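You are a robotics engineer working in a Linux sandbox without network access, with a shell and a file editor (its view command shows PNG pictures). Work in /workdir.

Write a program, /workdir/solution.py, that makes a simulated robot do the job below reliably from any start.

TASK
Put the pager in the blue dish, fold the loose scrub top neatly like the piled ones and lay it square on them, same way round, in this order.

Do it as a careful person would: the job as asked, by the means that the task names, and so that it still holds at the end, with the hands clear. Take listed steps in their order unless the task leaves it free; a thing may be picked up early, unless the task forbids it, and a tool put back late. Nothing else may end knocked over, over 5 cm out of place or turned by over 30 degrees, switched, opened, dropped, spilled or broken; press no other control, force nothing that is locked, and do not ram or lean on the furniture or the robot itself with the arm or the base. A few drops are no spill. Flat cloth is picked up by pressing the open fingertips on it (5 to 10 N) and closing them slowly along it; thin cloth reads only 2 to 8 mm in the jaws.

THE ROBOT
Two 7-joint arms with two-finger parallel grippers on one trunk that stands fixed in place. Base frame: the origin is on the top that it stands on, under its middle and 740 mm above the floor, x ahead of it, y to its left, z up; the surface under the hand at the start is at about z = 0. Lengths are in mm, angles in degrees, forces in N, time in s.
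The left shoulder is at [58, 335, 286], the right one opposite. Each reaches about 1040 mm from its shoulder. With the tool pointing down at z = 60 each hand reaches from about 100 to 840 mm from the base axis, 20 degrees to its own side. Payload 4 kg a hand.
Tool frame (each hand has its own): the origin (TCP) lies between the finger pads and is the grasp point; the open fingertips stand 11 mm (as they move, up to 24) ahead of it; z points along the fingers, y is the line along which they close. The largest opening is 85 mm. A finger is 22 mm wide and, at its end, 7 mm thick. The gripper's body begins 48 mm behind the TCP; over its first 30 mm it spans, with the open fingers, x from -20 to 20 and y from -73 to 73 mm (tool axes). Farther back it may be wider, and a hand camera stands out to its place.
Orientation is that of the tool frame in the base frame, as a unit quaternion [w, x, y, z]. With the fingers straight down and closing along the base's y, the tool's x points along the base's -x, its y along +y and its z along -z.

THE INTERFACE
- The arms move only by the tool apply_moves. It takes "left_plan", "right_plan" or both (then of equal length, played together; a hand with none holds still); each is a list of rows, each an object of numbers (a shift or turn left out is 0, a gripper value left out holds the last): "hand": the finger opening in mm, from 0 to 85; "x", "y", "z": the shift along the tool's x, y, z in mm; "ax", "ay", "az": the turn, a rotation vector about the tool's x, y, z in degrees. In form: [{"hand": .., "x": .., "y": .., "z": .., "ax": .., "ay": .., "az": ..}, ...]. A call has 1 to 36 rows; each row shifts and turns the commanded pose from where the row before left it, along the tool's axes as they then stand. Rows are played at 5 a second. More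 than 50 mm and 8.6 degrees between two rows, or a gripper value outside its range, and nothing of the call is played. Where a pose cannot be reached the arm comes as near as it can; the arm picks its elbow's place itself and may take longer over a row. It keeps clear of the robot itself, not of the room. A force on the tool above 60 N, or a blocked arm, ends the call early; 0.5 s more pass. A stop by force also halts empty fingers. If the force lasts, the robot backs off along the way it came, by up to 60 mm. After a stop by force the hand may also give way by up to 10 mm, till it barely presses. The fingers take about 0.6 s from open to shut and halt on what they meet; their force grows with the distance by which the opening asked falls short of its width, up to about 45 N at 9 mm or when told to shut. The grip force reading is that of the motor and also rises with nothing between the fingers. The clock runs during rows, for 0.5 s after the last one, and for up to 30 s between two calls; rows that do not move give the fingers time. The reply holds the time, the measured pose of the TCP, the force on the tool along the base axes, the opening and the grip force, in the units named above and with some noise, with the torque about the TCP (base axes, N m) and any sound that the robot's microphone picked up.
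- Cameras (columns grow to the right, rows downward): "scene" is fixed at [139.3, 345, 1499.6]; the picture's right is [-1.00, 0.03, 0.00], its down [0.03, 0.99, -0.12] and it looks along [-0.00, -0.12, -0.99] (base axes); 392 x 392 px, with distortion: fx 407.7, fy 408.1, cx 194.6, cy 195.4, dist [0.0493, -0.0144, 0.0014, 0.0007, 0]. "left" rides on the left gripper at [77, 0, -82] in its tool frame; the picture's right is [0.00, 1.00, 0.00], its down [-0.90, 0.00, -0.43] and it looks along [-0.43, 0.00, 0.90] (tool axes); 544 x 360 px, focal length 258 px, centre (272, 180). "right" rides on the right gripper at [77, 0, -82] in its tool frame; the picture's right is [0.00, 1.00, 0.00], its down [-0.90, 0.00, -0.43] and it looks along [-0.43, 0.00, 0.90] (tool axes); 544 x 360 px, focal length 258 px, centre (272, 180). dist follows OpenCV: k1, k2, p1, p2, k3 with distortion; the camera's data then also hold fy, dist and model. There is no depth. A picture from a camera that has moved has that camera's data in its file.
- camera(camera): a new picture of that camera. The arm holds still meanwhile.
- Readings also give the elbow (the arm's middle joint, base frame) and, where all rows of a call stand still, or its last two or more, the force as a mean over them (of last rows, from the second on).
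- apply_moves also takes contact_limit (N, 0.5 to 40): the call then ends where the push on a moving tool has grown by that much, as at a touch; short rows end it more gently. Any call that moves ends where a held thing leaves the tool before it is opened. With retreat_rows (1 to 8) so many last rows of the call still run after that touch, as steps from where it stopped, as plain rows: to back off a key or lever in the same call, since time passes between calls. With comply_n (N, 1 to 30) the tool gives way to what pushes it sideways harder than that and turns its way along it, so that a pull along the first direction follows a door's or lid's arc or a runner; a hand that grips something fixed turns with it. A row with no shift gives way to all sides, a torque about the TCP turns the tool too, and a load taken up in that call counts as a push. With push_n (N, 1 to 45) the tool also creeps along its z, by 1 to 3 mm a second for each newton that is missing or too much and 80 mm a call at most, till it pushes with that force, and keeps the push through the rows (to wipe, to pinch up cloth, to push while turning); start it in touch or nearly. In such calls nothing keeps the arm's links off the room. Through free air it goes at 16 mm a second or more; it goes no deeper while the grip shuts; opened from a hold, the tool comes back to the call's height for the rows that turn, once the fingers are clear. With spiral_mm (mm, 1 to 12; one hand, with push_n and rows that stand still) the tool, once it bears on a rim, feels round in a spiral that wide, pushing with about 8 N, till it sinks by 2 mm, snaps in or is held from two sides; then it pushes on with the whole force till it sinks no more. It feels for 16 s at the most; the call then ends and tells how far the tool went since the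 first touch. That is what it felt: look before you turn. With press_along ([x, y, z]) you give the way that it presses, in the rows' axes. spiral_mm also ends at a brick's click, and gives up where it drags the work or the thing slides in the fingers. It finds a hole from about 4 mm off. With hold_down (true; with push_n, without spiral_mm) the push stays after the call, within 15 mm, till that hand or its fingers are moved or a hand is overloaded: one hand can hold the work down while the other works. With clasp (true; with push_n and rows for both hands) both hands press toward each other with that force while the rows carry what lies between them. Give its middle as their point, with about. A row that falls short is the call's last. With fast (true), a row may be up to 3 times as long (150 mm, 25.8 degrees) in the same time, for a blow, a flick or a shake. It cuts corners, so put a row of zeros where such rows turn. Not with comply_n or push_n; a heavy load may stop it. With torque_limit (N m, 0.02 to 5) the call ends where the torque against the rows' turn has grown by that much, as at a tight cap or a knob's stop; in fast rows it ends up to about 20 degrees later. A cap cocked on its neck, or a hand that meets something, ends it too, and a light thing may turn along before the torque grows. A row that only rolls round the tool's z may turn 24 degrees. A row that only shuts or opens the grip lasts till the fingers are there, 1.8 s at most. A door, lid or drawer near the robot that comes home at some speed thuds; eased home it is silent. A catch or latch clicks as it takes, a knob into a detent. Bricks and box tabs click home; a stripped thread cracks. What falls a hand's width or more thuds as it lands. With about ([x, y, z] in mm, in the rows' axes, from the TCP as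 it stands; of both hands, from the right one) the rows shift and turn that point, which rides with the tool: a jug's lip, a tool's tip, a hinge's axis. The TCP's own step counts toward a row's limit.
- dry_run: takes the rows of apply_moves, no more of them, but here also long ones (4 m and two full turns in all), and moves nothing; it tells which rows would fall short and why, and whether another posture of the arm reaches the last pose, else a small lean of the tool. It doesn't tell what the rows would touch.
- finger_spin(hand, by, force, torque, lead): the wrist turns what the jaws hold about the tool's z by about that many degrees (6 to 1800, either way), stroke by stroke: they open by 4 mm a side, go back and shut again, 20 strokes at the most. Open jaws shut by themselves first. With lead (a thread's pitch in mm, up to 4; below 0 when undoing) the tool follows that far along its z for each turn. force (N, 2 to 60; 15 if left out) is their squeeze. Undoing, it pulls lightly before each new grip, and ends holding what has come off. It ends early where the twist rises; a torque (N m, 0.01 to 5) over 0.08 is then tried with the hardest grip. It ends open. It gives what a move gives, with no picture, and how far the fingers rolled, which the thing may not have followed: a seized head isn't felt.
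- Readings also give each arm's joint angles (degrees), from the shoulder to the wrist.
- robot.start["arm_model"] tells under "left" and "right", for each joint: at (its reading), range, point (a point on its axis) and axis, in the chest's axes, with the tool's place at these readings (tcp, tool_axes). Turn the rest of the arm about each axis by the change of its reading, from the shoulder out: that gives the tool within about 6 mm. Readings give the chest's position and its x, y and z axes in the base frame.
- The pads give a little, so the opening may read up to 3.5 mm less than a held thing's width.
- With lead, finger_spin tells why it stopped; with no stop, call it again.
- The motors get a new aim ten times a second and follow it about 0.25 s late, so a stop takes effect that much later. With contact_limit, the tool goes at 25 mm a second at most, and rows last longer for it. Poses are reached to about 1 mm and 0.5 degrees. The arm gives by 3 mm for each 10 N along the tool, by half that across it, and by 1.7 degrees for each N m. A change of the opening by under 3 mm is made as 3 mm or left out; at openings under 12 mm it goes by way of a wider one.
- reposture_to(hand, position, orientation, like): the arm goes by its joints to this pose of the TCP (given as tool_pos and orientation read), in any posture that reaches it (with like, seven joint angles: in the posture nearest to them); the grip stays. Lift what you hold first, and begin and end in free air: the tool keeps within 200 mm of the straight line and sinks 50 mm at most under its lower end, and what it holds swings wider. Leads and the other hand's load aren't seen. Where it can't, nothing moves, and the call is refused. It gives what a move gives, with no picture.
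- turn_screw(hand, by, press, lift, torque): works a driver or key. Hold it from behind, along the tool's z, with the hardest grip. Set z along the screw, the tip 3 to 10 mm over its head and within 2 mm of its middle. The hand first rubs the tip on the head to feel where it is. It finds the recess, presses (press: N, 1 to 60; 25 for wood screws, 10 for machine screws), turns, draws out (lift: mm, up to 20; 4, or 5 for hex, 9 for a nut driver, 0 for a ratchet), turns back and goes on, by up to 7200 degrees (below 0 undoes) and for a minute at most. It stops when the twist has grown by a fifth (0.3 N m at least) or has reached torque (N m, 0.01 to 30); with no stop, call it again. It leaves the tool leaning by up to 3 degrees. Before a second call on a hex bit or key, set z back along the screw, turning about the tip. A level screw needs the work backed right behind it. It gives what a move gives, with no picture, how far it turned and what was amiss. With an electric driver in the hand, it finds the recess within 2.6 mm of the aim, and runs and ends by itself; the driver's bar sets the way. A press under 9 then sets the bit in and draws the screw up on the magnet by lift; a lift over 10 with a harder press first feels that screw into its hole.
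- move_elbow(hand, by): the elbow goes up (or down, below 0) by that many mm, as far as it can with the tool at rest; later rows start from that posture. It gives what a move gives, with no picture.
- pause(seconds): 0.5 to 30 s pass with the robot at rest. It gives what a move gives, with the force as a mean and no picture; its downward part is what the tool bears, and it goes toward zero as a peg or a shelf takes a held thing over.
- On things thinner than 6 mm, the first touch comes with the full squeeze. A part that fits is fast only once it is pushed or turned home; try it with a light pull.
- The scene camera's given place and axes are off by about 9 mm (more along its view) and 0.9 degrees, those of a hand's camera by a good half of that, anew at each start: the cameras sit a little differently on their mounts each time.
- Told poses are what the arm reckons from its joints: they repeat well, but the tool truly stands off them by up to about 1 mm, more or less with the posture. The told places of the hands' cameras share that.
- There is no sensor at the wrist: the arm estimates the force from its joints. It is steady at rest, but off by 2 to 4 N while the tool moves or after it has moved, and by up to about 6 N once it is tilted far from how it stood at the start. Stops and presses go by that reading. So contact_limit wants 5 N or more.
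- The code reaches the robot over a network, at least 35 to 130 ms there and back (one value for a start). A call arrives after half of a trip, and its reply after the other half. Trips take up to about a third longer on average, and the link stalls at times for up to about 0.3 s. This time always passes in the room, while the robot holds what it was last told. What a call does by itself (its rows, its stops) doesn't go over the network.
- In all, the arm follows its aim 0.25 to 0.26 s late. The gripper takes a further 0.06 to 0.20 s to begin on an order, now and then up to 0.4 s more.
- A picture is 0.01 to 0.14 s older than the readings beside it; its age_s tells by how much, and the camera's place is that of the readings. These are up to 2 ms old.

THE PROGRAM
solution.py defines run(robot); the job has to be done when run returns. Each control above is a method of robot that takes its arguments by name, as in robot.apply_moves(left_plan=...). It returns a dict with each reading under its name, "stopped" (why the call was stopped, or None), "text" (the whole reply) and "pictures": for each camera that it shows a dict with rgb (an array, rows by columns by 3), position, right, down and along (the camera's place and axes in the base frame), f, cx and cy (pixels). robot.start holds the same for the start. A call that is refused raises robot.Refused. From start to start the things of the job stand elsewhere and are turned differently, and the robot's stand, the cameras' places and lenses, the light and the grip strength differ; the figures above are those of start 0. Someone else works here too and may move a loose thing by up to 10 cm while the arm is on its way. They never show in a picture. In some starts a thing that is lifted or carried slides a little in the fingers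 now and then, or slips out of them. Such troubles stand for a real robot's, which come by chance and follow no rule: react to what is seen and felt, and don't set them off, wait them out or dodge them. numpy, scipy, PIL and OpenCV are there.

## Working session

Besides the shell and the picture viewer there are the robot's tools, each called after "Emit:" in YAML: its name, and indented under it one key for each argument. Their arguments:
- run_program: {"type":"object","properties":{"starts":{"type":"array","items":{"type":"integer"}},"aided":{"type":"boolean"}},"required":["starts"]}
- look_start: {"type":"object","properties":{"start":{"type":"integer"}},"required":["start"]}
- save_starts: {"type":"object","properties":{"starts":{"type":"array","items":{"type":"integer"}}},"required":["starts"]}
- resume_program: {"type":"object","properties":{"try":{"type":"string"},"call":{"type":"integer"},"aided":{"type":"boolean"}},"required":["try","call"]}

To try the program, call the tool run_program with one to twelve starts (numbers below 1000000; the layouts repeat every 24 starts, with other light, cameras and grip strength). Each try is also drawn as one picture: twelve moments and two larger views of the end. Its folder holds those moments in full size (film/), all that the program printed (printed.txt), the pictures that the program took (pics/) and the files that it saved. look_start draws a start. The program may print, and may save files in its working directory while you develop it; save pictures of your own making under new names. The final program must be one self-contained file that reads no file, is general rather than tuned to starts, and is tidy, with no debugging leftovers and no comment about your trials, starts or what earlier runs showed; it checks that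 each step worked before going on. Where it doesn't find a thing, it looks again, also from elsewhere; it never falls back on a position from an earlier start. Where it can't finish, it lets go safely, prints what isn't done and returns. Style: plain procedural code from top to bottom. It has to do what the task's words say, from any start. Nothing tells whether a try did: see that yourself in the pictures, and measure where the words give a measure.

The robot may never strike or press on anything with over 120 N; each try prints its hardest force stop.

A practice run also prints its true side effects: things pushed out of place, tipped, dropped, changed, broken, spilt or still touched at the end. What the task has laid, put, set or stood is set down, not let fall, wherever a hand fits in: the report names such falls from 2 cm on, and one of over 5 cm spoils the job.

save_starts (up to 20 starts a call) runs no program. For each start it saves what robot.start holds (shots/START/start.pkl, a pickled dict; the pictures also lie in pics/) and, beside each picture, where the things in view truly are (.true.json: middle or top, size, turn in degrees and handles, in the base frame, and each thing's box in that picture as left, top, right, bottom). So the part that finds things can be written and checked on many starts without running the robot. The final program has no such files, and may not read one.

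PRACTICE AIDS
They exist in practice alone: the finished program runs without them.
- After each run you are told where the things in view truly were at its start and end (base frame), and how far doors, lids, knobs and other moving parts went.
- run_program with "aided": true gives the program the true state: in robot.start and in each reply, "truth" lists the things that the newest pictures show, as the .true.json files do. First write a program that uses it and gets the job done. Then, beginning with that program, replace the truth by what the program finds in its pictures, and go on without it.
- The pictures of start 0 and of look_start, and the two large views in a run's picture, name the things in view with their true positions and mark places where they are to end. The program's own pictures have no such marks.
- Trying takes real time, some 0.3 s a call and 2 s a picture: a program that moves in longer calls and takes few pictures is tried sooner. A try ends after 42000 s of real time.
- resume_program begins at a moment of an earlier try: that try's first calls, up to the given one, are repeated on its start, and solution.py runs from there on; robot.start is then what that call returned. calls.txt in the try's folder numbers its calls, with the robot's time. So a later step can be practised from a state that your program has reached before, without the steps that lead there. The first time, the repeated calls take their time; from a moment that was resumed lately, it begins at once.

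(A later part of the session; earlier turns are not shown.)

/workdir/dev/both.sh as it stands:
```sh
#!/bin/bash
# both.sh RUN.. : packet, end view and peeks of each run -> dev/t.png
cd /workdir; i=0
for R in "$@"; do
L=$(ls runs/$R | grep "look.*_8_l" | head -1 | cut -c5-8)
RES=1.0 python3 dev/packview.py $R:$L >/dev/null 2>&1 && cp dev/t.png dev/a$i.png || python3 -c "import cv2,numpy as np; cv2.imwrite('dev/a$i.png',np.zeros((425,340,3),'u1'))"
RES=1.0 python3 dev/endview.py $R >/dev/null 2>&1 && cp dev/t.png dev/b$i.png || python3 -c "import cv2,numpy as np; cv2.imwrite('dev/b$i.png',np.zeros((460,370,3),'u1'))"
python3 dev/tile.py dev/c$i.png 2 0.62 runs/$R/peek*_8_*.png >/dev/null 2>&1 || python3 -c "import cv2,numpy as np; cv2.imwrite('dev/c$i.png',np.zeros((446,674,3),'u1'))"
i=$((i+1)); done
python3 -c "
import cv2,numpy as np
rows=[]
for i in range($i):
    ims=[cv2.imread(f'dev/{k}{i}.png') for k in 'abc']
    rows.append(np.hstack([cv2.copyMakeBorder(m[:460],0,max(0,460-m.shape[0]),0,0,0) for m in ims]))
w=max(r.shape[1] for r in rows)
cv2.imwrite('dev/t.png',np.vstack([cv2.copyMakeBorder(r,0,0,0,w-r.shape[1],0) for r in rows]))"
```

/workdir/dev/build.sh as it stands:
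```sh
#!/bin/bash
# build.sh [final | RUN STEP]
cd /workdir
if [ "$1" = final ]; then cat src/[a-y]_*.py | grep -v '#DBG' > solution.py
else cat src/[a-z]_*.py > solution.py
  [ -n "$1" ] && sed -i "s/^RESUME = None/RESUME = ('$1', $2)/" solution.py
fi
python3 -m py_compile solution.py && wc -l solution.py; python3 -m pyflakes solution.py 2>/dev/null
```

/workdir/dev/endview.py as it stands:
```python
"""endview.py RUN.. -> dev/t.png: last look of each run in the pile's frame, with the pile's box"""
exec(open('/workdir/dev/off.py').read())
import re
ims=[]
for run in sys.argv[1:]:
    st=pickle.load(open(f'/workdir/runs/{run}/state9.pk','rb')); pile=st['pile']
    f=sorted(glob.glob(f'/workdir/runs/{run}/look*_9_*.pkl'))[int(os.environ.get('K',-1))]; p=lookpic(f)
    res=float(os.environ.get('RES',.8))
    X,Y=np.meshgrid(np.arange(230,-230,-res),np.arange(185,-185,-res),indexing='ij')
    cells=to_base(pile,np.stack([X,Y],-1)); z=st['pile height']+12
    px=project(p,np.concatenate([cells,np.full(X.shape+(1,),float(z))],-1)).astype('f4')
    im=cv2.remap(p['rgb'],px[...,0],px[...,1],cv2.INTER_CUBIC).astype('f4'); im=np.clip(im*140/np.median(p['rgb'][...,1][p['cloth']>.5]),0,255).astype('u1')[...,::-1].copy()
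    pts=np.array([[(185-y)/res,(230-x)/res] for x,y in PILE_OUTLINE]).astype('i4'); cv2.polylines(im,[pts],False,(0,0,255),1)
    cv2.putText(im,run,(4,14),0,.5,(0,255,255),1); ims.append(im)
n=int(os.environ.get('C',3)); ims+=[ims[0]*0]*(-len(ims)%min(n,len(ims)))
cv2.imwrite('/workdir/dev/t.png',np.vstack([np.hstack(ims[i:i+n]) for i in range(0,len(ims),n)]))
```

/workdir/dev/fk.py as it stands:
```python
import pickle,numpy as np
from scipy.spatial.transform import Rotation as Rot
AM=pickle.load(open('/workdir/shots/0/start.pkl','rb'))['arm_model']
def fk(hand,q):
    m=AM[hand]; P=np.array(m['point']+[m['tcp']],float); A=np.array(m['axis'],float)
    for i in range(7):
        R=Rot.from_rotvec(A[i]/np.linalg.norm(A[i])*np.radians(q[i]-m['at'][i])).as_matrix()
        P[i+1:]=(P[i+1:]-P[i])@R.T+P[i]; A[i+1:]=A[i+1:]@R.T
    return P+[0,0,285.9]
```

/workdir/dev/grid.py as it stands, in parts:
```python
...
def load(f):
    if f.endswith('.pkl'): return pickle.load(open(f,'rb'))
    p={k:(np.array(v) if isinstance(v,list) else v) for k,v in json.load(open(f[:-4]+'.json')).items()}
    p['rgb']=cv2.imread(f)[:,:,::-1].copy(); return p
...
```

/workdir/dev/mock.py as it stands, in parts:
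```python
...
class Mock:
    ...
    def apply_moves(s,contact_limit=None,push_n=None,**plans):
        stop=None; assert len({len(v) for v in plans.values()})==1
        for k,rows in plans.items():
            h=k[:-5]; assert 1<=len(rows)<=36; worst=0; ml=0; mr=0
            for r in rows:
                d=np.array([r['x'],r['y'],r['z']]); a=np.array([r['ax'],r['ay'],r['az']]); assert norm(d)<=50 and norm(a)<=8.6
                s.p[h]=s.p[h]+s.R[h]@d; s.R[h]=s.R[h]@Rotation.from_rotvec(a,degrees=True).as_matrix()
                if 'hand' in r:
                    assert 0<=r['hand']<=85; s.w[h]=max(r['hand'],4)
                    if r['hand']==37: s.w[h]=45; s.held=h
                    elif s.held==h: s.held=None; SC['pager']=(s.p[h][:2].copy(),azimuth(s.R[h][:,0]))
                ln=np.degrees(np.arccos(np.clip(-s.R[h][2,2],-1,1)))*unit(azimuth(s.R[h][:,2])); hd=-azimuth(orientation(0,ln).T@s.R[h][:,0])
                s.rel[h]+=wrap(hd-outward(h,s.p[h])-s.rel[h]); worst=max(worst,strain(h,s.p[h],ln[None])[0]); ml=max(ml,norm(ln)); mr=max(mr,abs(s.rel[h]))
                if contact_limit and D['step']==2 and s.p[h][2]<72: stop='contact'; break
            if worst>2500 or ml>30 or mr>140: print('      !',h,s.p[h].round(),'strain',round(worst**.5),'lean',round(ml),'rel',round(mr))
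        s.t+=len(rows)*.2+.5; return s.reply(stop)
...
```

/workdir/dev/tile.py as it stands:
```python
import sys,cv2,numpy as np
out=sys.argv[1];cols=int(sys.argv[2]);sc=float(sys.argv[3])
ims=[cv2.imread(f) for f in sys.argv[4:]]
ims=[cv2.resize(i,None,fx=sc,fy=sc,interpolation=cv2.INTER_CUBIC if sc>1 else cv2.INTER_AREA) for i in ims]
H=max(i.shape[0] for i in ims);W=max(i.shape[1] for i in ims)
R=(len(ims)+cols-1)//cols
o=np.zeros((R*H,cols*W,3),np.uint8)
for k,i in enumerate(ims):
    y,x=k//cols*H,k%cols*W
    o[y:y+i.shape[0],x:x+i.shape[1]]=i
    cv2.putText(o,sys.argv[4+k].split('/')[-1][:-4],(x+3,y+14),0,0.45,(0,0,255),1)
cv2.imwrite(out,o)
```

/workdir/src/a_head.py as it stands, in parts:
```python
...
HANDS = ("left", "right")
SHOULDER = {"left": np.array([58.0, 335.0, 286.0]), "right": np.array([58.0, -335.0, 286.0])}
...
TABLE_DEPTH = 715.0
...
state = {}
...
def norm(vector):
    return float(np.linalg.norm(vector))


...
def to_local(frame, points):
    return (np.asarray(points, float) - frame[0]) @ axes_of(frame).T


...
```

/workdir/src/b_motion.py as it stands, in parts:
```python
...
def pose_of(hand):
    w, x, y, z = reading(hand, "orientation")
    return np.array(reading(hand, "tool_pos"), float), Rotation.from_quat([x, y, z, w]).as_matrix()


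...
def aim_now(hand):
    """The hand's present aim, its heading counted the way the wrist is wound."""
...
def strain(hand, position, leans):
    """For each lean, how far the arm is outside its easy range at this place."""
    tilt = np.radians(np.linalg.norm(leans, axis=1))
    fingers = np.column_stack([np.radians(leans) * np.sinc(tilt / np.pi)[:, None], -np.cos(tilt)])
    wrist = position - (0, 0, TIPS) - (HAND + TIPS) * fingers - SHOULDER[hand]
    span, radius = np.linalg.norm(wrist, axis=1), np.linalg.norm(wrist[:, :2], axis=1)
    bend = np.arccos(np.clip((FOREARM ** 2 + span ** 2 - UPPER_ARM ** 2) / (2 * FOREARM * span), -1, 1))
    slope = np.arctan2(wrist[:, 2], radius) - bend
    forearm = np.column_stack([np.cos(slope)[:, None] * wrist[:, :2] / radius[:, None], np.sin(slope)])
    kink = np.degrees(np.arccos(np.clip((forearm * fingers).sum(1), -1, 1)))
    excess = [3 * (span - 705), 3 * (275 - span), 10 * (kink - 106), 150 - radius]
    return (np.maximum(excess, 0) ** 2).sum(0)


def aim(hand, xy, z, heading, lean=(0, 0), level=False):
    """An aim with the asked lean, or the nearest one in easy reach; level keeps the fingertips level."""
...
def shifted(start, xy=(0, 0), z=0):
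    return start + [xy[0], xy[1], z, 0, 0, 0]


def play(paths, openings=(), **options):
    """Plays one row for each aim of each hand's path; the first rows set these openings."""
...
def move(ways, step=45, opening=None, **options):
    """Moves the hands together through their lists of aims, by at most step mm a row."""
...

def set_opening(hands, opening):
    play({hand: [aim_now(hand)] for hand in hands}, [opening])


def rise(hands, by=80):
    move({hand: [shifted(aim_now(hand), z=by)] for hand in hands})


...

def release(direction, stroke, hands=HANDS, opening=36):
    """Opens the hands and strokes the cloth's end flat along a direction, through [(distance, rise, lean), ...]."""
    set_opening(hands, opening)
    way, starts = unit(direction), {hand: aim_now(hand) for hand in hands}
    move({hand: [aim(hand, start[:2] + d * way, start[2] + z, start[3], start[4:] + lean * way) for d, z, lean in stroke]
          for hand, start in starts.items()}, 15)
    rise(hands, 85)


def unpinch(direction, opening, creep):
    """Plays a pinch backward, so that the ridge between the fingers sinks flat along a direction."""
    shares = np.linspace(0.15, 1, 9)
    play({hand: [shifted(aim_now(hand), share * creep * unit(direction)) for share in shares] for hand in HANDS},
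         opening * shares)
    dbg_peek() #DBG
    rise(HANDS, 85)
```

View /workdir/dev/t.png

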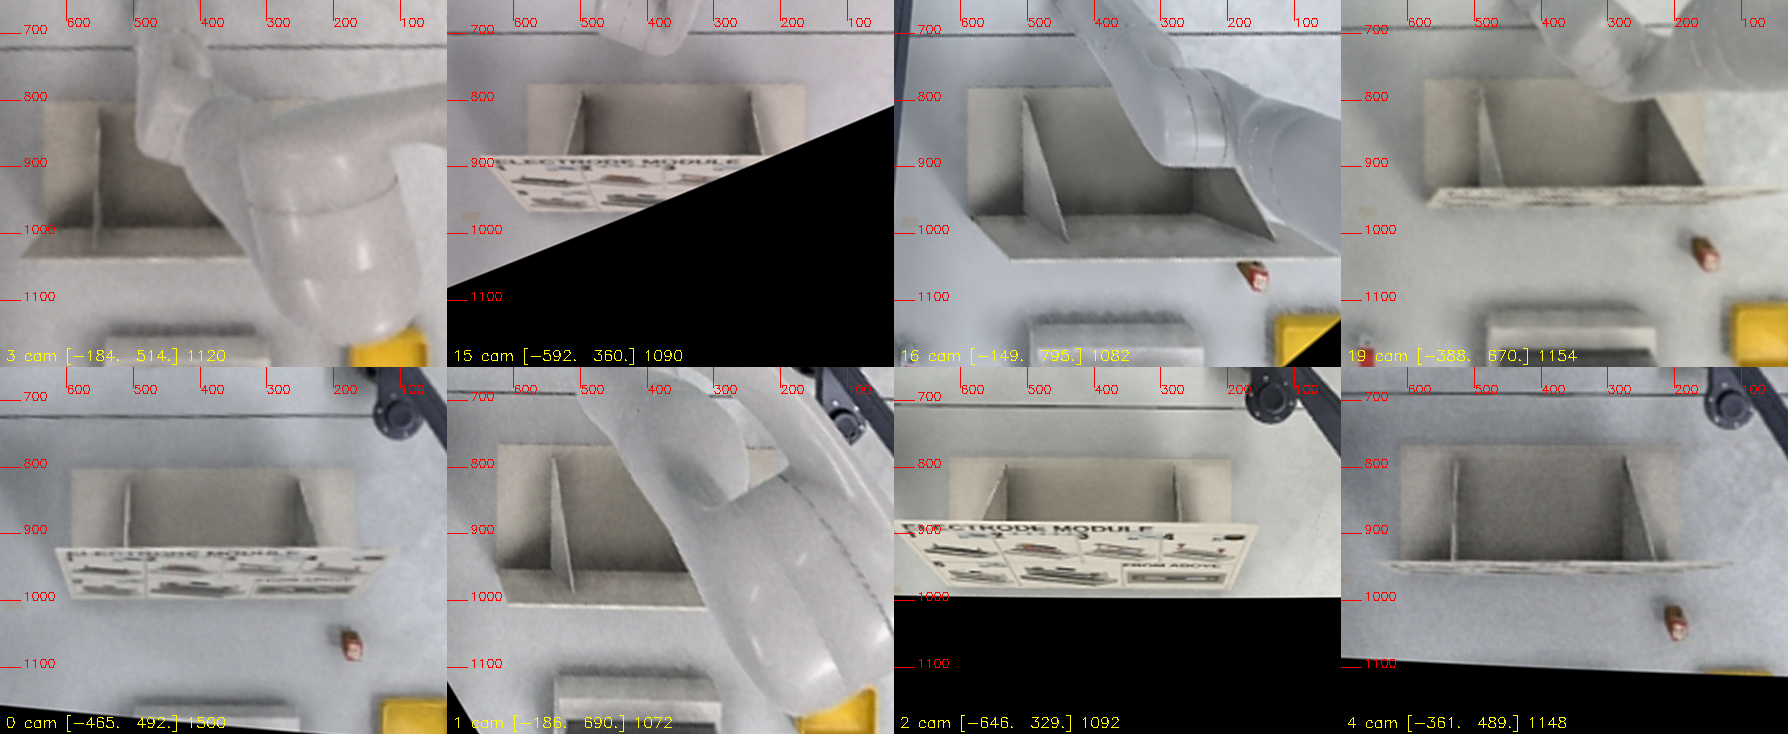

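```bash
cd /workdir && python3 - <<'EOF'
def sub(path, old, new):
    s=open(path).read(); assert s.count(old)==1, (path, old, s.count(old)); open(path,'w').write(s.replace(old,new))
M='src/b_motion.py'
sub(M,'''    return (np.maximum(excess, 0) ** 2).sum(0)''','''    if "room" in state:
        excess.append(-3 * (to_local(state["room"], (wrist + SHOULDER[hand])[:, :2])[:, 0] + TABLE_DEPTH))
    return (np.maximum(excess, 0) ** 2).sum(0)''')
sub(M,'''    """For each lean, how far the arm is outside its easy range at this place."""''','''    """For each lean, how far the arm is outside its easy range at this place, or its wrist behind the table."""''')
sub(M,'''    set_opening(hands, opening)
    way, starts''','''    dips = {hand: opening / 2 * abs(pose_of(hand)[1][2, 1]) for hand in HANDS}
    play({hand: [shifted(aim_now(hand), z=max(0, dip - 4))] for hand, dip in dips.items()}, [opening])
    way, starts''')
sub(M,'def release(direction, stroke, hands=HANDS, opening=36):','def release(direction, stroke, opening=36):')
sub(M,'{hand: aim_now(hand) for hand in hands}\n    move({hand: [aim(hand, start','{hand: aim_now(hand) for hand in HANDS}\n    move({hand: [aim(hand, start')
sub(M,'    rise(hands, 85)','    rise(HANDS, 85)')
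s=open('dev/mock.py').read()
s=s.replace("if worst>2500 or ml>30 or mr>140: print('      !',h,s.p[h].round(),'strain',round(worst**.5),'lean',round(ml),'rel',round(mr))","if worst>2500 or ml>25 or mr>160: print('      !',h,s.p[h].round(),'strain',round(worst**.5),'lean',round(ml),ln.round(),'rel',round(mr))")
open('dev/mock.py','w').write(s)
EOF
for L in 15 16; do python3 dev/mock.py B $L > /tmp/m.txt 2>&1; sed -n '/== 3/,/== 7/p' /tmp/m.txt | grep -v "outline\|^strip\|^ \[\|^should" | sed 's/F\[0, 0, 0\] j3=0//g' | cut -c1-130; done; python3 dev/mock.py | tail -1; dev/build.sh
```

```text
== 3 spreading the top calls 27 t=40/2
lane ([  98. -465.] -12) -1
  pinch t=47/4  |l [532, -104, 24] w4  |r [725, -490, 220] w85.0 
  carried t=49/4  |l [447, -31, 220] w4  |r [725, -490, 220] w85.0 
corner [ 585.9 -267.3] 107
  pinch t=57/4  |l [447, -31, 220] w4  |r [557, -252, 22] w4 
near 48.85 far 403
      ! left [307. 109. 356.] strain 0 lean 26 [0. 0.] rel 106
      ! right [ 186. -458.  356.] strain 28 lean 25 [-0.  0.] rel 73
  carried t=68/4  |l [618, 43, 40] w4  |r [492, -523, 40] w4 
== 4 turning it over calls 41 t=71/4
neck [423.4 146.8] 0.1
hem [-660.5 -164. ] spots ([567.   76.2] [ 451.1 -511.9])
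  pinch t=80/4  |l [567, 76, 24] w4  |r [451, -512, 24] w4 
      ! left [464. 102. 258.] strain 0 lean 47 [-0. -0.] rel 79
      ! right [ 338. -491.  258.] strain 0 lean 29 [-2.  2.] rel 81
      ! right [ 110. -448.   30.] strain 0 lean 30 [-20.  22.] rel 71
  carried t=91/4  |l [231, 152, 33] w4  |r [110, -448, 30] w4 
      ! right [ 110. -448.   34.] strain 0 lean 30 [-20.  22.] rel 37
      ! right [  90. -444.   48.] strain 0 lean 34 [-24.  24.] rel 33
      ! right [  90. -444.  133.] strain 0 lean 34 [-24.  24.] rel 28
== 5 folding its far side calls 51 t=94/4
      ! right [ 273. -435.  280.] strain 0 lean 28 [-0.  0.] rel 77
neck [368.7 159.2] -0
near [-661.5  133.5] far [-661.5 -248.5] fold [-100.   133.5] sleeve [ -82.5 -285. ] reach 300 travels {left: 250, right: 122}
  pinch t=101/4  |l [638, -19, 23] w4  |r [457, -513, 23] w4 
  carried t=104/4  |l [393, 33, 36] w4  |r [338, -488, 36] w4 
== 6 folding it across calls 60 t=108/4
neck [368.8 160.6] 0
  pinch t=116/5  |l [235, 161, 27] w4  |r [495, 106, 26] w4 
      ! right [621. -76. 289.] strain 0 lean 33 [-0.  0.] rel 67
  carried t=122/5  |l [398, 68, 289] w4  |r [621, -76, 289] w4 
mid-arc [-362.9  289.9] 188
  carried t=123/5  |l [350, 35, 279] w4  |r [562, -124, 279] w4 
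  carried t=126/5  |l [213, -147, 38] w4  |r [425, -306, 38] w4 
== 7 turning the packet calls 76 t=130/5
== 3 spreading the top calls 28 t=40/2
lane ([ 119. -480.] -8) -1
  pinch t=48/3  |l [517, -123, 25] w4  |r [764, -452, 220] w85.0 
  carried t=50/3  |l [432, -51, 220] w4  |r [764, -452, 220] w85.0 
corner [ 571.2 -286.1] 107
  pinch t=58/4  |l [432, -51, 220] w4  |r [542, -271, 22] w4 
near 34.41 far 388
      ! left [273. 109. 356.] strain 0 lean 26 [-0. -0.] rel 113
      ! right [ 192. -465.  356.] strain 20 lean 25 [-0.  0.] rel 71
  carried t=69/4  |l [587, 65, 40] w4  |r [502, -509, 40] w4 
== 4 turning it over calls 42 t=71/4
neck [385.8 154.9] 0.1
hem [-661.5 -164. ] spots ([533.8  94.4] [ 459.2 -501.2])
  pinch t=81/4  |l [534, 94, 25] w4  |r [459, -501, 24] w4 
      ! left [444. 112. 258.] strain 0 lean 44 [ 0. -0.] rel 77
      ! right [ 360. -489.  258.] strain 0 lean 31 [-2.  1.] rel 80
  carried t=91/4  |l [208, 143, 33] w4  |r [127, -462, 31] w4 
      ! right [ 107. -459.   47.] strain 0 lean 28 [-20.  20.] rel 34
      ! right [ 107. -459.  132.] strain 0 lean 28 [-20.  20.] rel 30
== 5 folding its far side calls 52 t=94/4
neck [345.4 161.6] -0
near [-661.5  133.5] far [-661.5 -248.5] fold [-100.   133.5] sleeve [ -82.5 -285. ] reach 300 travels {left: 250, right: 122}
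  pinch t=101/4  |l [626, 3, 23] w4  |r [481, -503, 23] w4 
  carried t=105/4  |l [378, 37, 36] w4  |r [360, -486, 36] w4 
== 6 folding it across calls 61 t=108/4
neck [345.4 163. ] 0
  pinch t=117/4  |l [214, 154, 28] w4  |r [475, 117, 26] w4 
      ! right [631. -87. 289.] strain 0 lean 33 [ 0. -0.] rel 66
  carried t=123/4  |l [409, 58, 289] w4  |r [631, -87, 289] w4 
mid-arc [-362.9  289.8] 188
  carried t=124/4  |l [361, 25, 279] w4  |r [573, -135, 279] w4 
  carried t=127/4  |l [224, -157, 38] w4  |r [436, -317, 38] w4 
== 7 turning the packet calls 77 t=130/4
The pager is in the dish and the folded top lies on the pile.
1226 solution.py
```

Emit:
run_program:
  starts: [64,82]
  aided: true

```text
start 64: the program ran to its end; ended at 239 s after 102 calls; force stops 0; side effects: none; picture: runs/046_start64/film.png
truly, at the start (base frame, mm): pager middle [467.0, -474.0, 10.0], turned 148.0 degrees; dish top [76.0, 154.0, 4.0], turned 146.0 degrees; teal scrub top middle [306.0, -88.0, 7.0], its own corners (two of the hem, then the upper outer ends) [[390.0, 183.0, 2.0], [561.0, -282.0, 2.0], [565.0, -262.0, 5.0], [228.0, -79.0, 9.0]], the middle of its top edge [397.0, 83.0, 6.0], 49% lying open; folded teal scrub top middle [765.0, -453.0, 49.0], turned 144.0 degrees; folded teal scrub top middle [759.0, -459.0, 29.0], turned 145.0 degrees; folded teal scrub top middle [762.0, -469.0, 9.0], turned 142.0 degrees
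truly, at the end (base frame, mm): pager middle [77.0, 151.0, 14.0], turned -33.0 degrees; dish top [76.0, 154.0, 4.0], turned 146.0 degrees; teal scrub top middle [778.0, -434.0, 72.0], its own corners (two of the hem, then the upper outer ends) [[735.0, -554.0, 75.0], [648.0, -507.0, 76.0], [659.0, -406.0, 68.0], [911.0, -512.0, 30.0]], the middle of its top edge [686.0, -560.0, 61.0], 27% lying open; folded teal scrub top middle [765.0, -453.0, 49.0], turned 144.0 degrees; folded teal scrub top middle [759.0, -459.0, 29.0], turned 145.0 degrees; folded teal scrub top middle [762.0, -469.0, 9.0], turned 142.0 degrees
Stopped: the top does not lie square on the pile. Not done: checking that it lies square.

start 82: the program ran to its end; ended at 221 s after 101 calls; force stops 0; side effects: none; picture: runs/046_start82/film.png
truly, at the start (base frame, mm): pager middle [166.0, -141.0, 10.0], turned 131.0 degrees; dish top [308.0, 608.0, 4.0], turned 52.0 degrees; teal scrub top middle [313.0, 275.0, 7.0], its own corners (two of the hem, then the upper outer ends) [[568.0, 400.0, 2.0], [346.0, -44.0, 2.0], [363.0, -33.0, 5.0], [267.0, 338.0, 9.0]], the middle of its top edge [500.0, 326.0, 6.0], 49% lying open; blue dish middle [308.0, 608.0, 13.0], turned 52.0 degrees
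truly, at the end (base frame, mm): pager middle [307.0, 610.0, 14.0], turned -127.0 degrees; dish top [308.0, 608.0, 4.0], turned 52.0 degrees; teal scrub top middle [405.0, -327.0, 71.0], its own corners (two of the hem, then the upper outer ends) [[263.0, -370.0, 68.0], [289.0, -246.0, 74.0], [362.0, -361.0, 75.0], [310.0, -380.0, 68.0]], the middle of its top edge [231.0, -297.0, 61.0], 28% lying open; folded teal scrub top middle [380.0, -315.0, 49.0], turned 84.0 degrees; folded teal scrub top middle [371.0, -303.0, 29.0], turned 85.0 degrees; folded teal scrub top middle [365.0, -306.0, 9.0], turned 82.0 degrees
The pager is in the dish and the folded top lies on the pile.
```

```bash
cd /workdir; sed -n '/== 3/,$p' runs/046_start64/log.txt | grep -v "mount\|outline" | sed 's/ F\[[^]]*\]//g' | cut -c1-190; echo; sed -n '/== 8/,$p' runs/046_start82/log.txt | grep -v "mount\|outline\|carried" | cut -c1-220; python3 dev/endstat.py 046_start82 046_start64; dev/both.sh 046_start64 046_start82
```

```text
== 3 spreading the top calls 29 t=59/53
lane ([ 113. -474.] -9) -1
  pinch t=74/177  |l [527, -122, 26] w5.7 j3=2 |r [753, -451, 219] w84.8 j3=7
  carried t=76/201  |l [440, -50, 218] w5.7 j3=15 |r [753, -451, 218] w84.8 j3=7
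   TRUE H- (399 177 2) H+ (564 -276 2) T+ (471 -66 70) T- (233 -81 10) neck (404 76 24) top 205
corner [ 566.3 -274.4] 111
  pinch t=90/358  |l [440, -50, 217] w5.7 j3=15 |r [537, -260, 26] w5.7 j3=25
near 38.93 far 388
  carried t=102/482  |l [590, 62, 39] w2.7 j3=8 |r [496, -510, 40] w4.8 j3=129
== 4 turning it over calls 43 t=105/499
   untwist right [ 327. -442.  280.  -99.    0.    0.] (70.9 -18.3 76.9 113.7 18.9 71.6 -99.9)
   -> (-23.5 -0.5 -0.6 112.4 0.2 67.8 -76.4)
   TRUE H- (223 -497 2) H+ (495 -527 20) T+ (491 23 1) T- (402 11 1) neck (377 151 2) top 41
neck [381.  147.2] 1.5
hem [-656.5 -164. ] spots ([529.5  87.8] [ 443.7 -505.1])
  pinch t=127/625  |l [530, 87, 26] w3.6 j3=-22 |r [444, -504, 27] w5.2 j3=1
  carried t=138/848  |l [212, 149, 34] w3.1 j3=-18 |r [122, -455, 31] w2.7 j3=9
== 5 folding its far side calls 54 t=142/875
   TRUE H- (467 -540 2) H+ (181 -475 20) T+ (392 48 6) T- (684 -23 5) neck (357 162 2) top 21
neck [360.  158.4] 1.1
near [-661.5  158.5] far [-677.  -220.5] fold [-100.   151.5] sleeve [ -83.5 -285. ] reach 300 travels {left: 278, right: 116}
  pinch t=152/927  |l [639, -9, 26] w2.3 j3=-21 |r [454, -520, 27] w2.7 j3=0
  carried t=156/970  |l [362, 38, 34] w2.3 j3=-19 |r [338, -502, 32] w2.3 j3=-1
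== 6 folding it across calls 63 t=161/1007
   TRUE H- (321 -510 20) H+ (195 -481 21) T+ (403 42 5) T- (390 44 31) neck (374 158 2) top 37
neck [375.  154.9] -1.6
strip ([-665.5  161.5] [-673.5 -120.5]) ([-150.   149.5] [-150.  -140.5]) ([ -40.  -141.5] [ -70.  -140.5] [-100.  -141.5] [-130.  -140.5])
shoulders [[   5.5  152.5]
 [  -3.5 -140.5]]
  pinch t=176/1111  |l [230, 159, 28] w6.7 j3=-15 |r [504, 108, 28] w6.7 j3=-31
   TRUE H- (326 -499 21) H+ (195 -468 21) T+ (407 56 5) T- (395 58 30) neck (380 158 7) top 36
  carried t=182/1187  |l [403, 69, 286] w3.6 j3=-6 |r [638, -80, 282] w2.7 j3=-30
   TRUE H- (427 -253 21) H+ (318 -172 21) T+ (360 40 90) T- (646 -110 62) neck (537 21 248) top 281
   TRUE H- (427 -253 21) H+ (318 -172 21) T+ (362 56 90) T- (648 -107 62) neck (538 22 247) top 280
mid-arc [-350.  255.] 192
  carried t=184/1202  |l [372, 23, 280] w3.6 j3=-8 |r [606, -127, 278] w2.7 j3=-34
  carried t=186/1237  |l [248, -170, 39] w3.6 j3=-6 |r [484, -319, 38] w2.7 j3=-27
== 7 turning the packet calls 79 t=191/1275
== 8 laying it on the pile calls 79 t=191/1275
   TRUE H- (408 -259 11) H+ (321 -184 11) T+ (304 -87 8) T- (588 -208 1) neck (348 -280 2) top 46
   CORNERS ((-170 135 19) (-176 -151 19) (157 -140 6) (144 140 6)) neck (166 4) H ((116 43) (100 -70)) 0.31
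pile [ 770.5 -454.6] 234.5
pile [ 756.1 -453.4] 234.1
  packet L 370 W 296 299 [[   4.5  155.5]
 [  10.5 -121.5]]
packet ([ 331.7 -269.7] -125.1) length 355.6 near [[   1.5  155.5]
 [   6.5 -128.5]]
inside 21.27
  pinch t=213/1375  |l [305, -143, 35] w10.5 j3=17 |r [477, -261, 33] w8.8 j3=-14
   TRUE H- (425 -234 37) H+ (339 -163 31) T+ (306 -90 8) T- (589 -210 3) neck (385 -225 4) top 57
   CORNERS ((-169 135 18) (-172 -151 19) (91 -152 26) (95 130 32)) neck (100 5) H ((86 44) (73 -66)) 0.25
  carried t=220/1506  |l [378, -24, 412] w10.1 j3=-18 |r [555, -151, 420] w8.4 j3=-6
  carried t=222/1549  |l [574, -135, 448] w10.1 j3=-17 |r [741, -263, 452] w8.4 j3=-6
  carried t=228/1654  |l [628, -444, 99] w10.1 j3=13 |r [798, -569, 106] w8.0 j3=-4
   TRUE H- (749 -535 96) H+ (658 -466 115) T+ (663 -403 68) T- (913 -510 31) neck (711 -523 78) top 129
   TRUE H- (735 -554 75) H+ (648 -507 76) T+ (659 -406 68) T- (911 -512 30) neck (686 -560 61) top 111
   SHORT left 20.4 1.2 [ 608. -502.  193.  -35.   43.  -41.] (62.4 76.2 5.4 19.2 25.5 28.8 -44.6)
== 9 checking that it lies square calls 100 t=233/1721
   SHORT left 10.5 1 [384. -12. 300.  -9.   0.   0.] (39.7 24.5 -10.6 78.9 4.6 78.1 -41.2)
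lettering [31.4  9.2] 12.21 overhang [ 8.4 12.4]

== 8 laying it on the pile calls 76 t=164/1024
   untwist left [328.  86. 440. -55.   3.  -5.] (-20 10.2 -73.3 78.5 9.5 92.3 2.7)
   -> (23.6 3 -18.4 79.6 -0.4 91.7 12.4)
   untwist right [ 377. -314.  440.  -96.   -1.   -6.] (75.4 0.1 68.3 82.4 5.7 99 -102.4)
   -> (36.9 1.2 29.2 81.4 5.4 99 -102.6)
   TRUE H- (447 91 10) H+ (373 204 10) T+ (405 65 5) T- (421 65 17) neck (466 181 2) top 39
   CORNERS ((148 -148 7) (158 144 9) (-181 143 20) (-192 -125 19)) neck (167 -2) H ((100 -64) (105 70)) 0.31
pile [ 384.6 -308. ] 174
pile [ 376. -314.] 174.3
  packet L 377 W 282 283 [[   0.5  150.5]
 [   5.5 -141.5]]
packet ([472.4 172.6] 32.12) length 357.8 near [[   4.5  159.5]
 [   1.5 -135.5]]
inside 25.63
  pinch t=194/1135  |l [332, 220, 31] w9.2 F[1, 0, 8] j3=-7 |r [443, 44, 32] w8.8 F[3, 2, 7] j3=34
   TRUE H- (421 72 32) H+ (354 184 29) T+ (401 61 4) T- (412 57 8) neck (408 145 25) top 49
   CORNERS ((77 -135 27) (92 132 13) (-179 146 20) (-194 -123 19)) neck (99 2) H ((68 -64) (78 65)) 0.24
   TRUE H- (298 -372 103) H+ (310 -246 95) T+ (361 -361 76) T- (309 -380 67) neck (332 -306 103) top 126
== 9 checking that it lies square calls 98 t=211/1403
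   untwist right [ 380. -311.  440.   84.    1.    6.] (69.6 -1.6 72.1 83 -4.6 97.3 86.2)
   -> (46.8 -0.6 50.1 82.9 -5.7 97.3 86.6)
   TRUE H- (263 -370 68) H+ (289 -246 74) T+ (362 -361 75) T- (310 -380 68) neck (231 -297 61) top 95
   CORNERS ((-186 -124 66) (146 -128 69) (134 149 63) (-186 151 78)) neck (149 1) H ((110 70) (97 -55)) 0.28
lettering [-6.  15.3] 2.425 overhang [ 4.7 21.3]
046_start82   mid y [14. 13. 11.] turn -0.7 W [293. 289. 288.] fold [-186. -188. -186.] neck [155. 158. 150.] text  2.4 | packet fold [-356. -357. -359.] sh [-2. -6.]
046_start64   mid y [ 0. -4. -8.] turn -2.1 W [300. 292. 282.] fold [-188. -182. -176.] neck [149. 160. 152.] text 12.2 | packet fold [-349. -356. -356.] sh [  2. -10.]
```

View /workdir/dev/t.png

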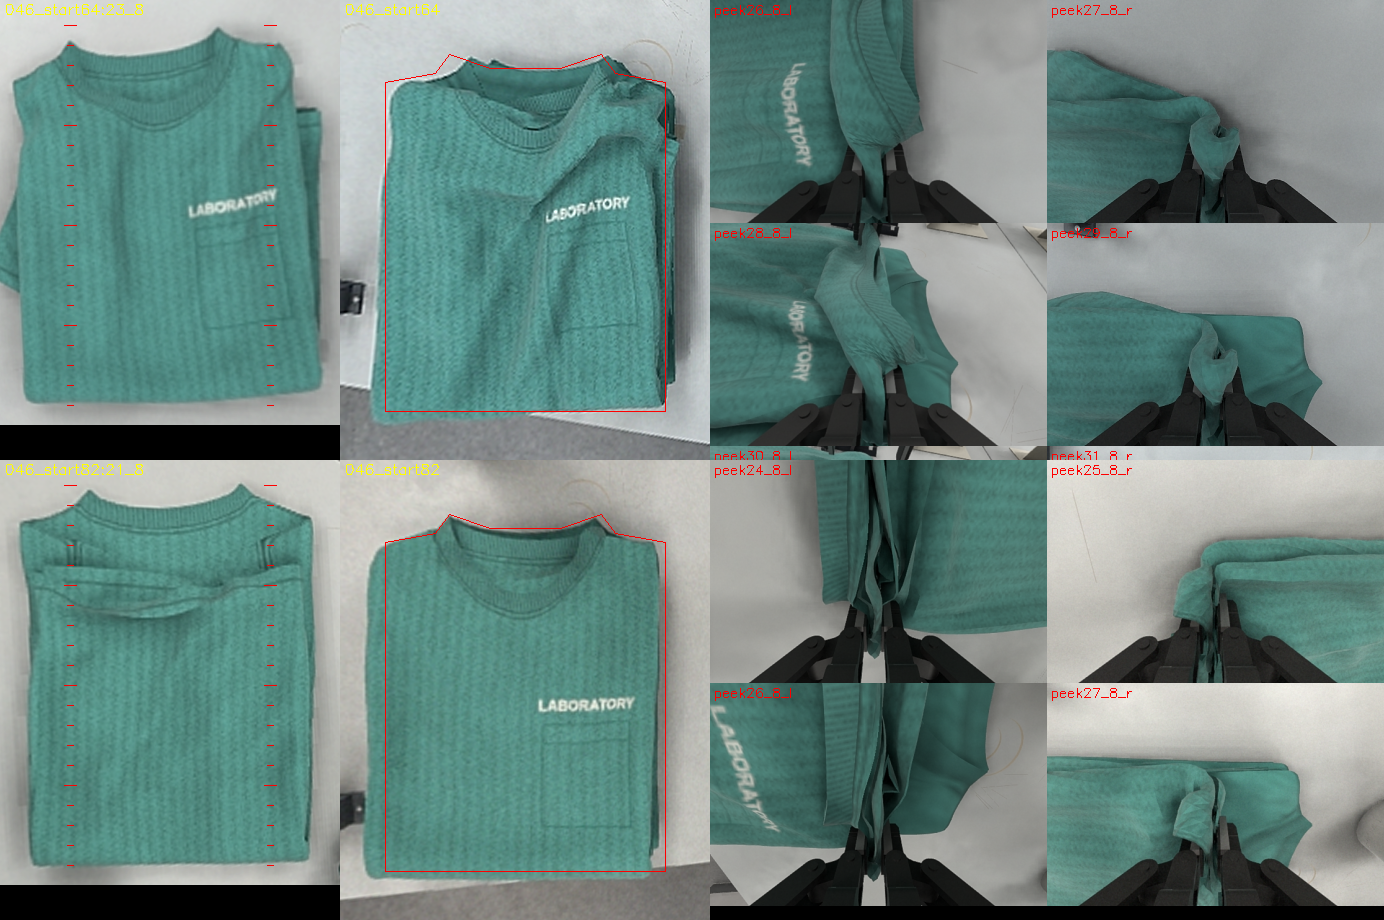

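```bash
cd /workdir && ls runs/046_start64 | tr '\n' ' '; grep -n "outline" runs/046_start64/log.txt | tail -3; python3 - <<'EOF'
exec(open('/workdir/dev/off.py').read())
R='runs/046_start64/'
fs=sorted(glob.glob(R+'look*_6_*.pkl'))[-2:]
ims=[pickle.load(open(f,'rb'))[0]['rgb'][:,:,::-1] for f in fs]+[cv2.imread(f) for f in sorted(glob.glob(R+'peek*_8_*'))[-2:]]+[pickle.load(open(f,'rb'))[0]['rgb'][:,:,::-1] for f in sorted(glob.glob(R+'look*_9_*.pkl'))[-1:]+sorted(glob.glob(R+'look*_6_*.pkl'))[:1]]
cv2.imwrite('dev/t.png',np.vstack([np.hstack(ims[:3]),np.hstack(ims[3:])]))
EOF
```

```text
calls.txt film film.png log.txt look00_0_l.pkl look01_0_r.pkl look02_0_l.pkl look03_0_r.pkl look04_1_r.pkl look05_1_r.pkl look06_1_r.pkl look07_1_r.pkl look08_2_r.pkl look09_3_l.pkl look10_3_r.pkl look11_4_l.pkl look12_4_r.pkl look13_5_l.pkl look14_5_r.pkl look15_6_l.pkl look16_6_r.pkl look19_6_l.pkl look20_6_r.pkl look21_8_r.pkl look22_8_r.pkl look23_8_l.pkl look24_8_l.pkl look25_8_r.pkl look32_9_r.pkl peek17_6_l.png peek18_6_r.png peek26_8_l.png peek27_8_r.png peek28_8_l.png peek29_8_r.png peek30_8_l.png peek31_8_r.png pics printed.txt solution.py state0.pk state1.pk state2.pk state3.pk state4.pk state5.pk state6.pk state7.pk state8.pk state9.pk 48:  outline cloth moved [ -2.7 -10.1] 1.1 share 1
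56:  outline cloth moved [ -1.2 -15.4] -1.6 share 0.9
66:  outline cloth moved [ -2.5 -21.8] -3.1 share 0.39
```

View /workdir/dev/t.png

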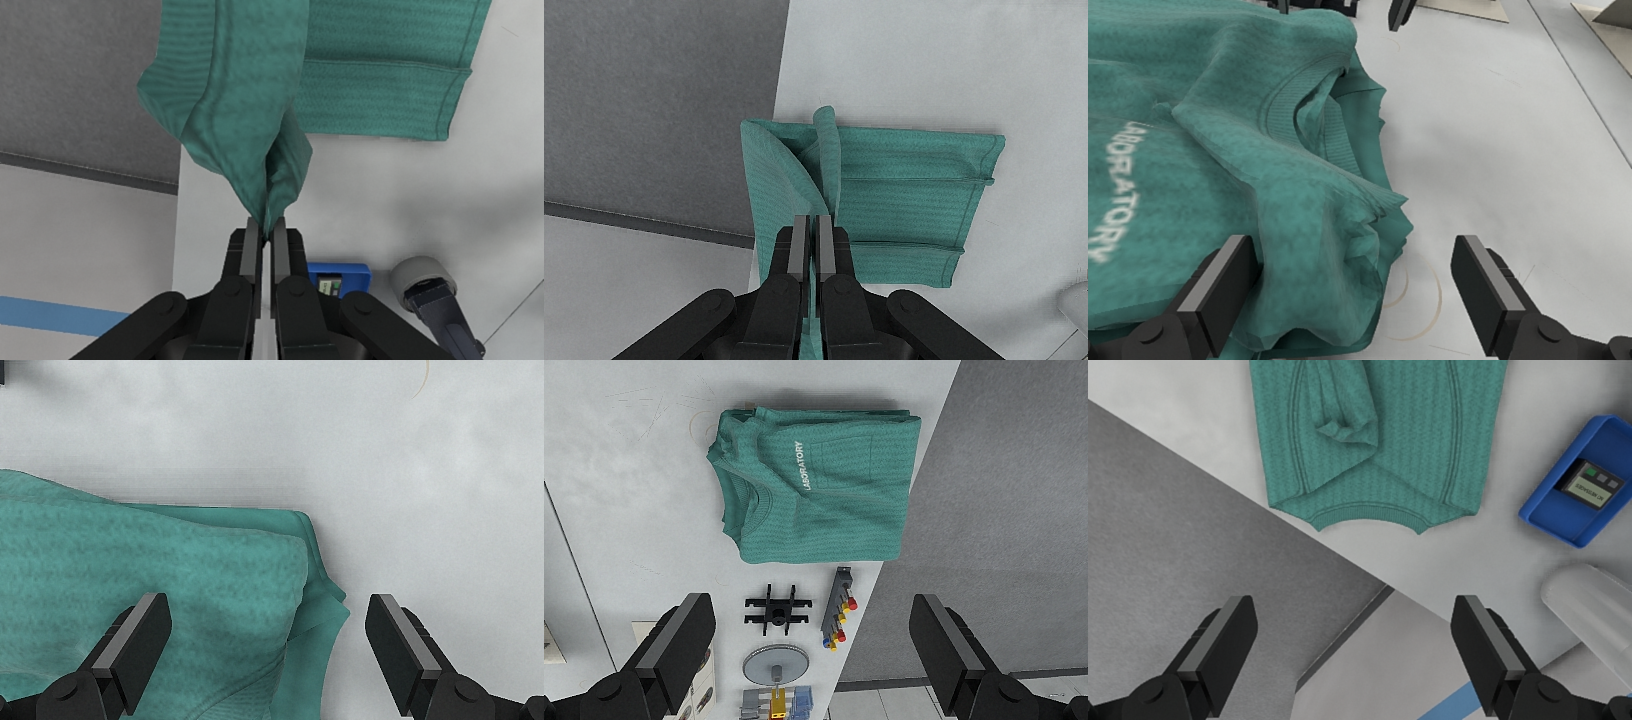

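```bash
cd /workdir && python3 - <<'EOF'
exec(open('dev/fk.py').read())
np.set_printoptions(precision=0,suppress=True)
for q in ([62.4,76.2,5.4,19.2,25.5,28.8,-44.6],[62.4,76.2,5.4,30,25.5,28.8,-44.6],[62.4,76.2,5.4,40,25.5,28.8,-44.6]):
    P=fk('left',q); print(P[[1,3,5,7]], np.linalg.norm(P[5]-P[1]))
print(AM['left']['range'])
EOF
grep -n "" runs/046_start64/calls.txt | sed -n '96,102p' | cut -c1-200
```

```text
[[  65.  332.  286.]
 [ 254.  -30.  386.]
 [ 402. -306.  356.]
 [ 595. -493.  203.]] 725.21761863024
[[  65.  332.  286.]
 [ 254.  -30.  386.]
 [ 401. -293.  298.]
 [ 581. -449.  100.]] 710.8048527498041
[[  65.  332.  286.]
 [ 254.  -30.  386.]
 [ 396. -274.  247.]
 [ 560. -394.   13.]] 691.9660457959618
[[-175.0, 175.0], [-126.0, 126.0], [-175.0, 175.0], [2.0, 145.0], [-175.0, 175.0], [-117.0, 117.0], [-175.0, 175.0]]
96:96 228.7 s camera
97:97 231.9 s apply_moves
98:98 232.0 s camera
99:99 232.1 s camera
100:100 233.1 s apply_moves
101:101 239.3 s apply_moves
102:102 239.4 s camera
```

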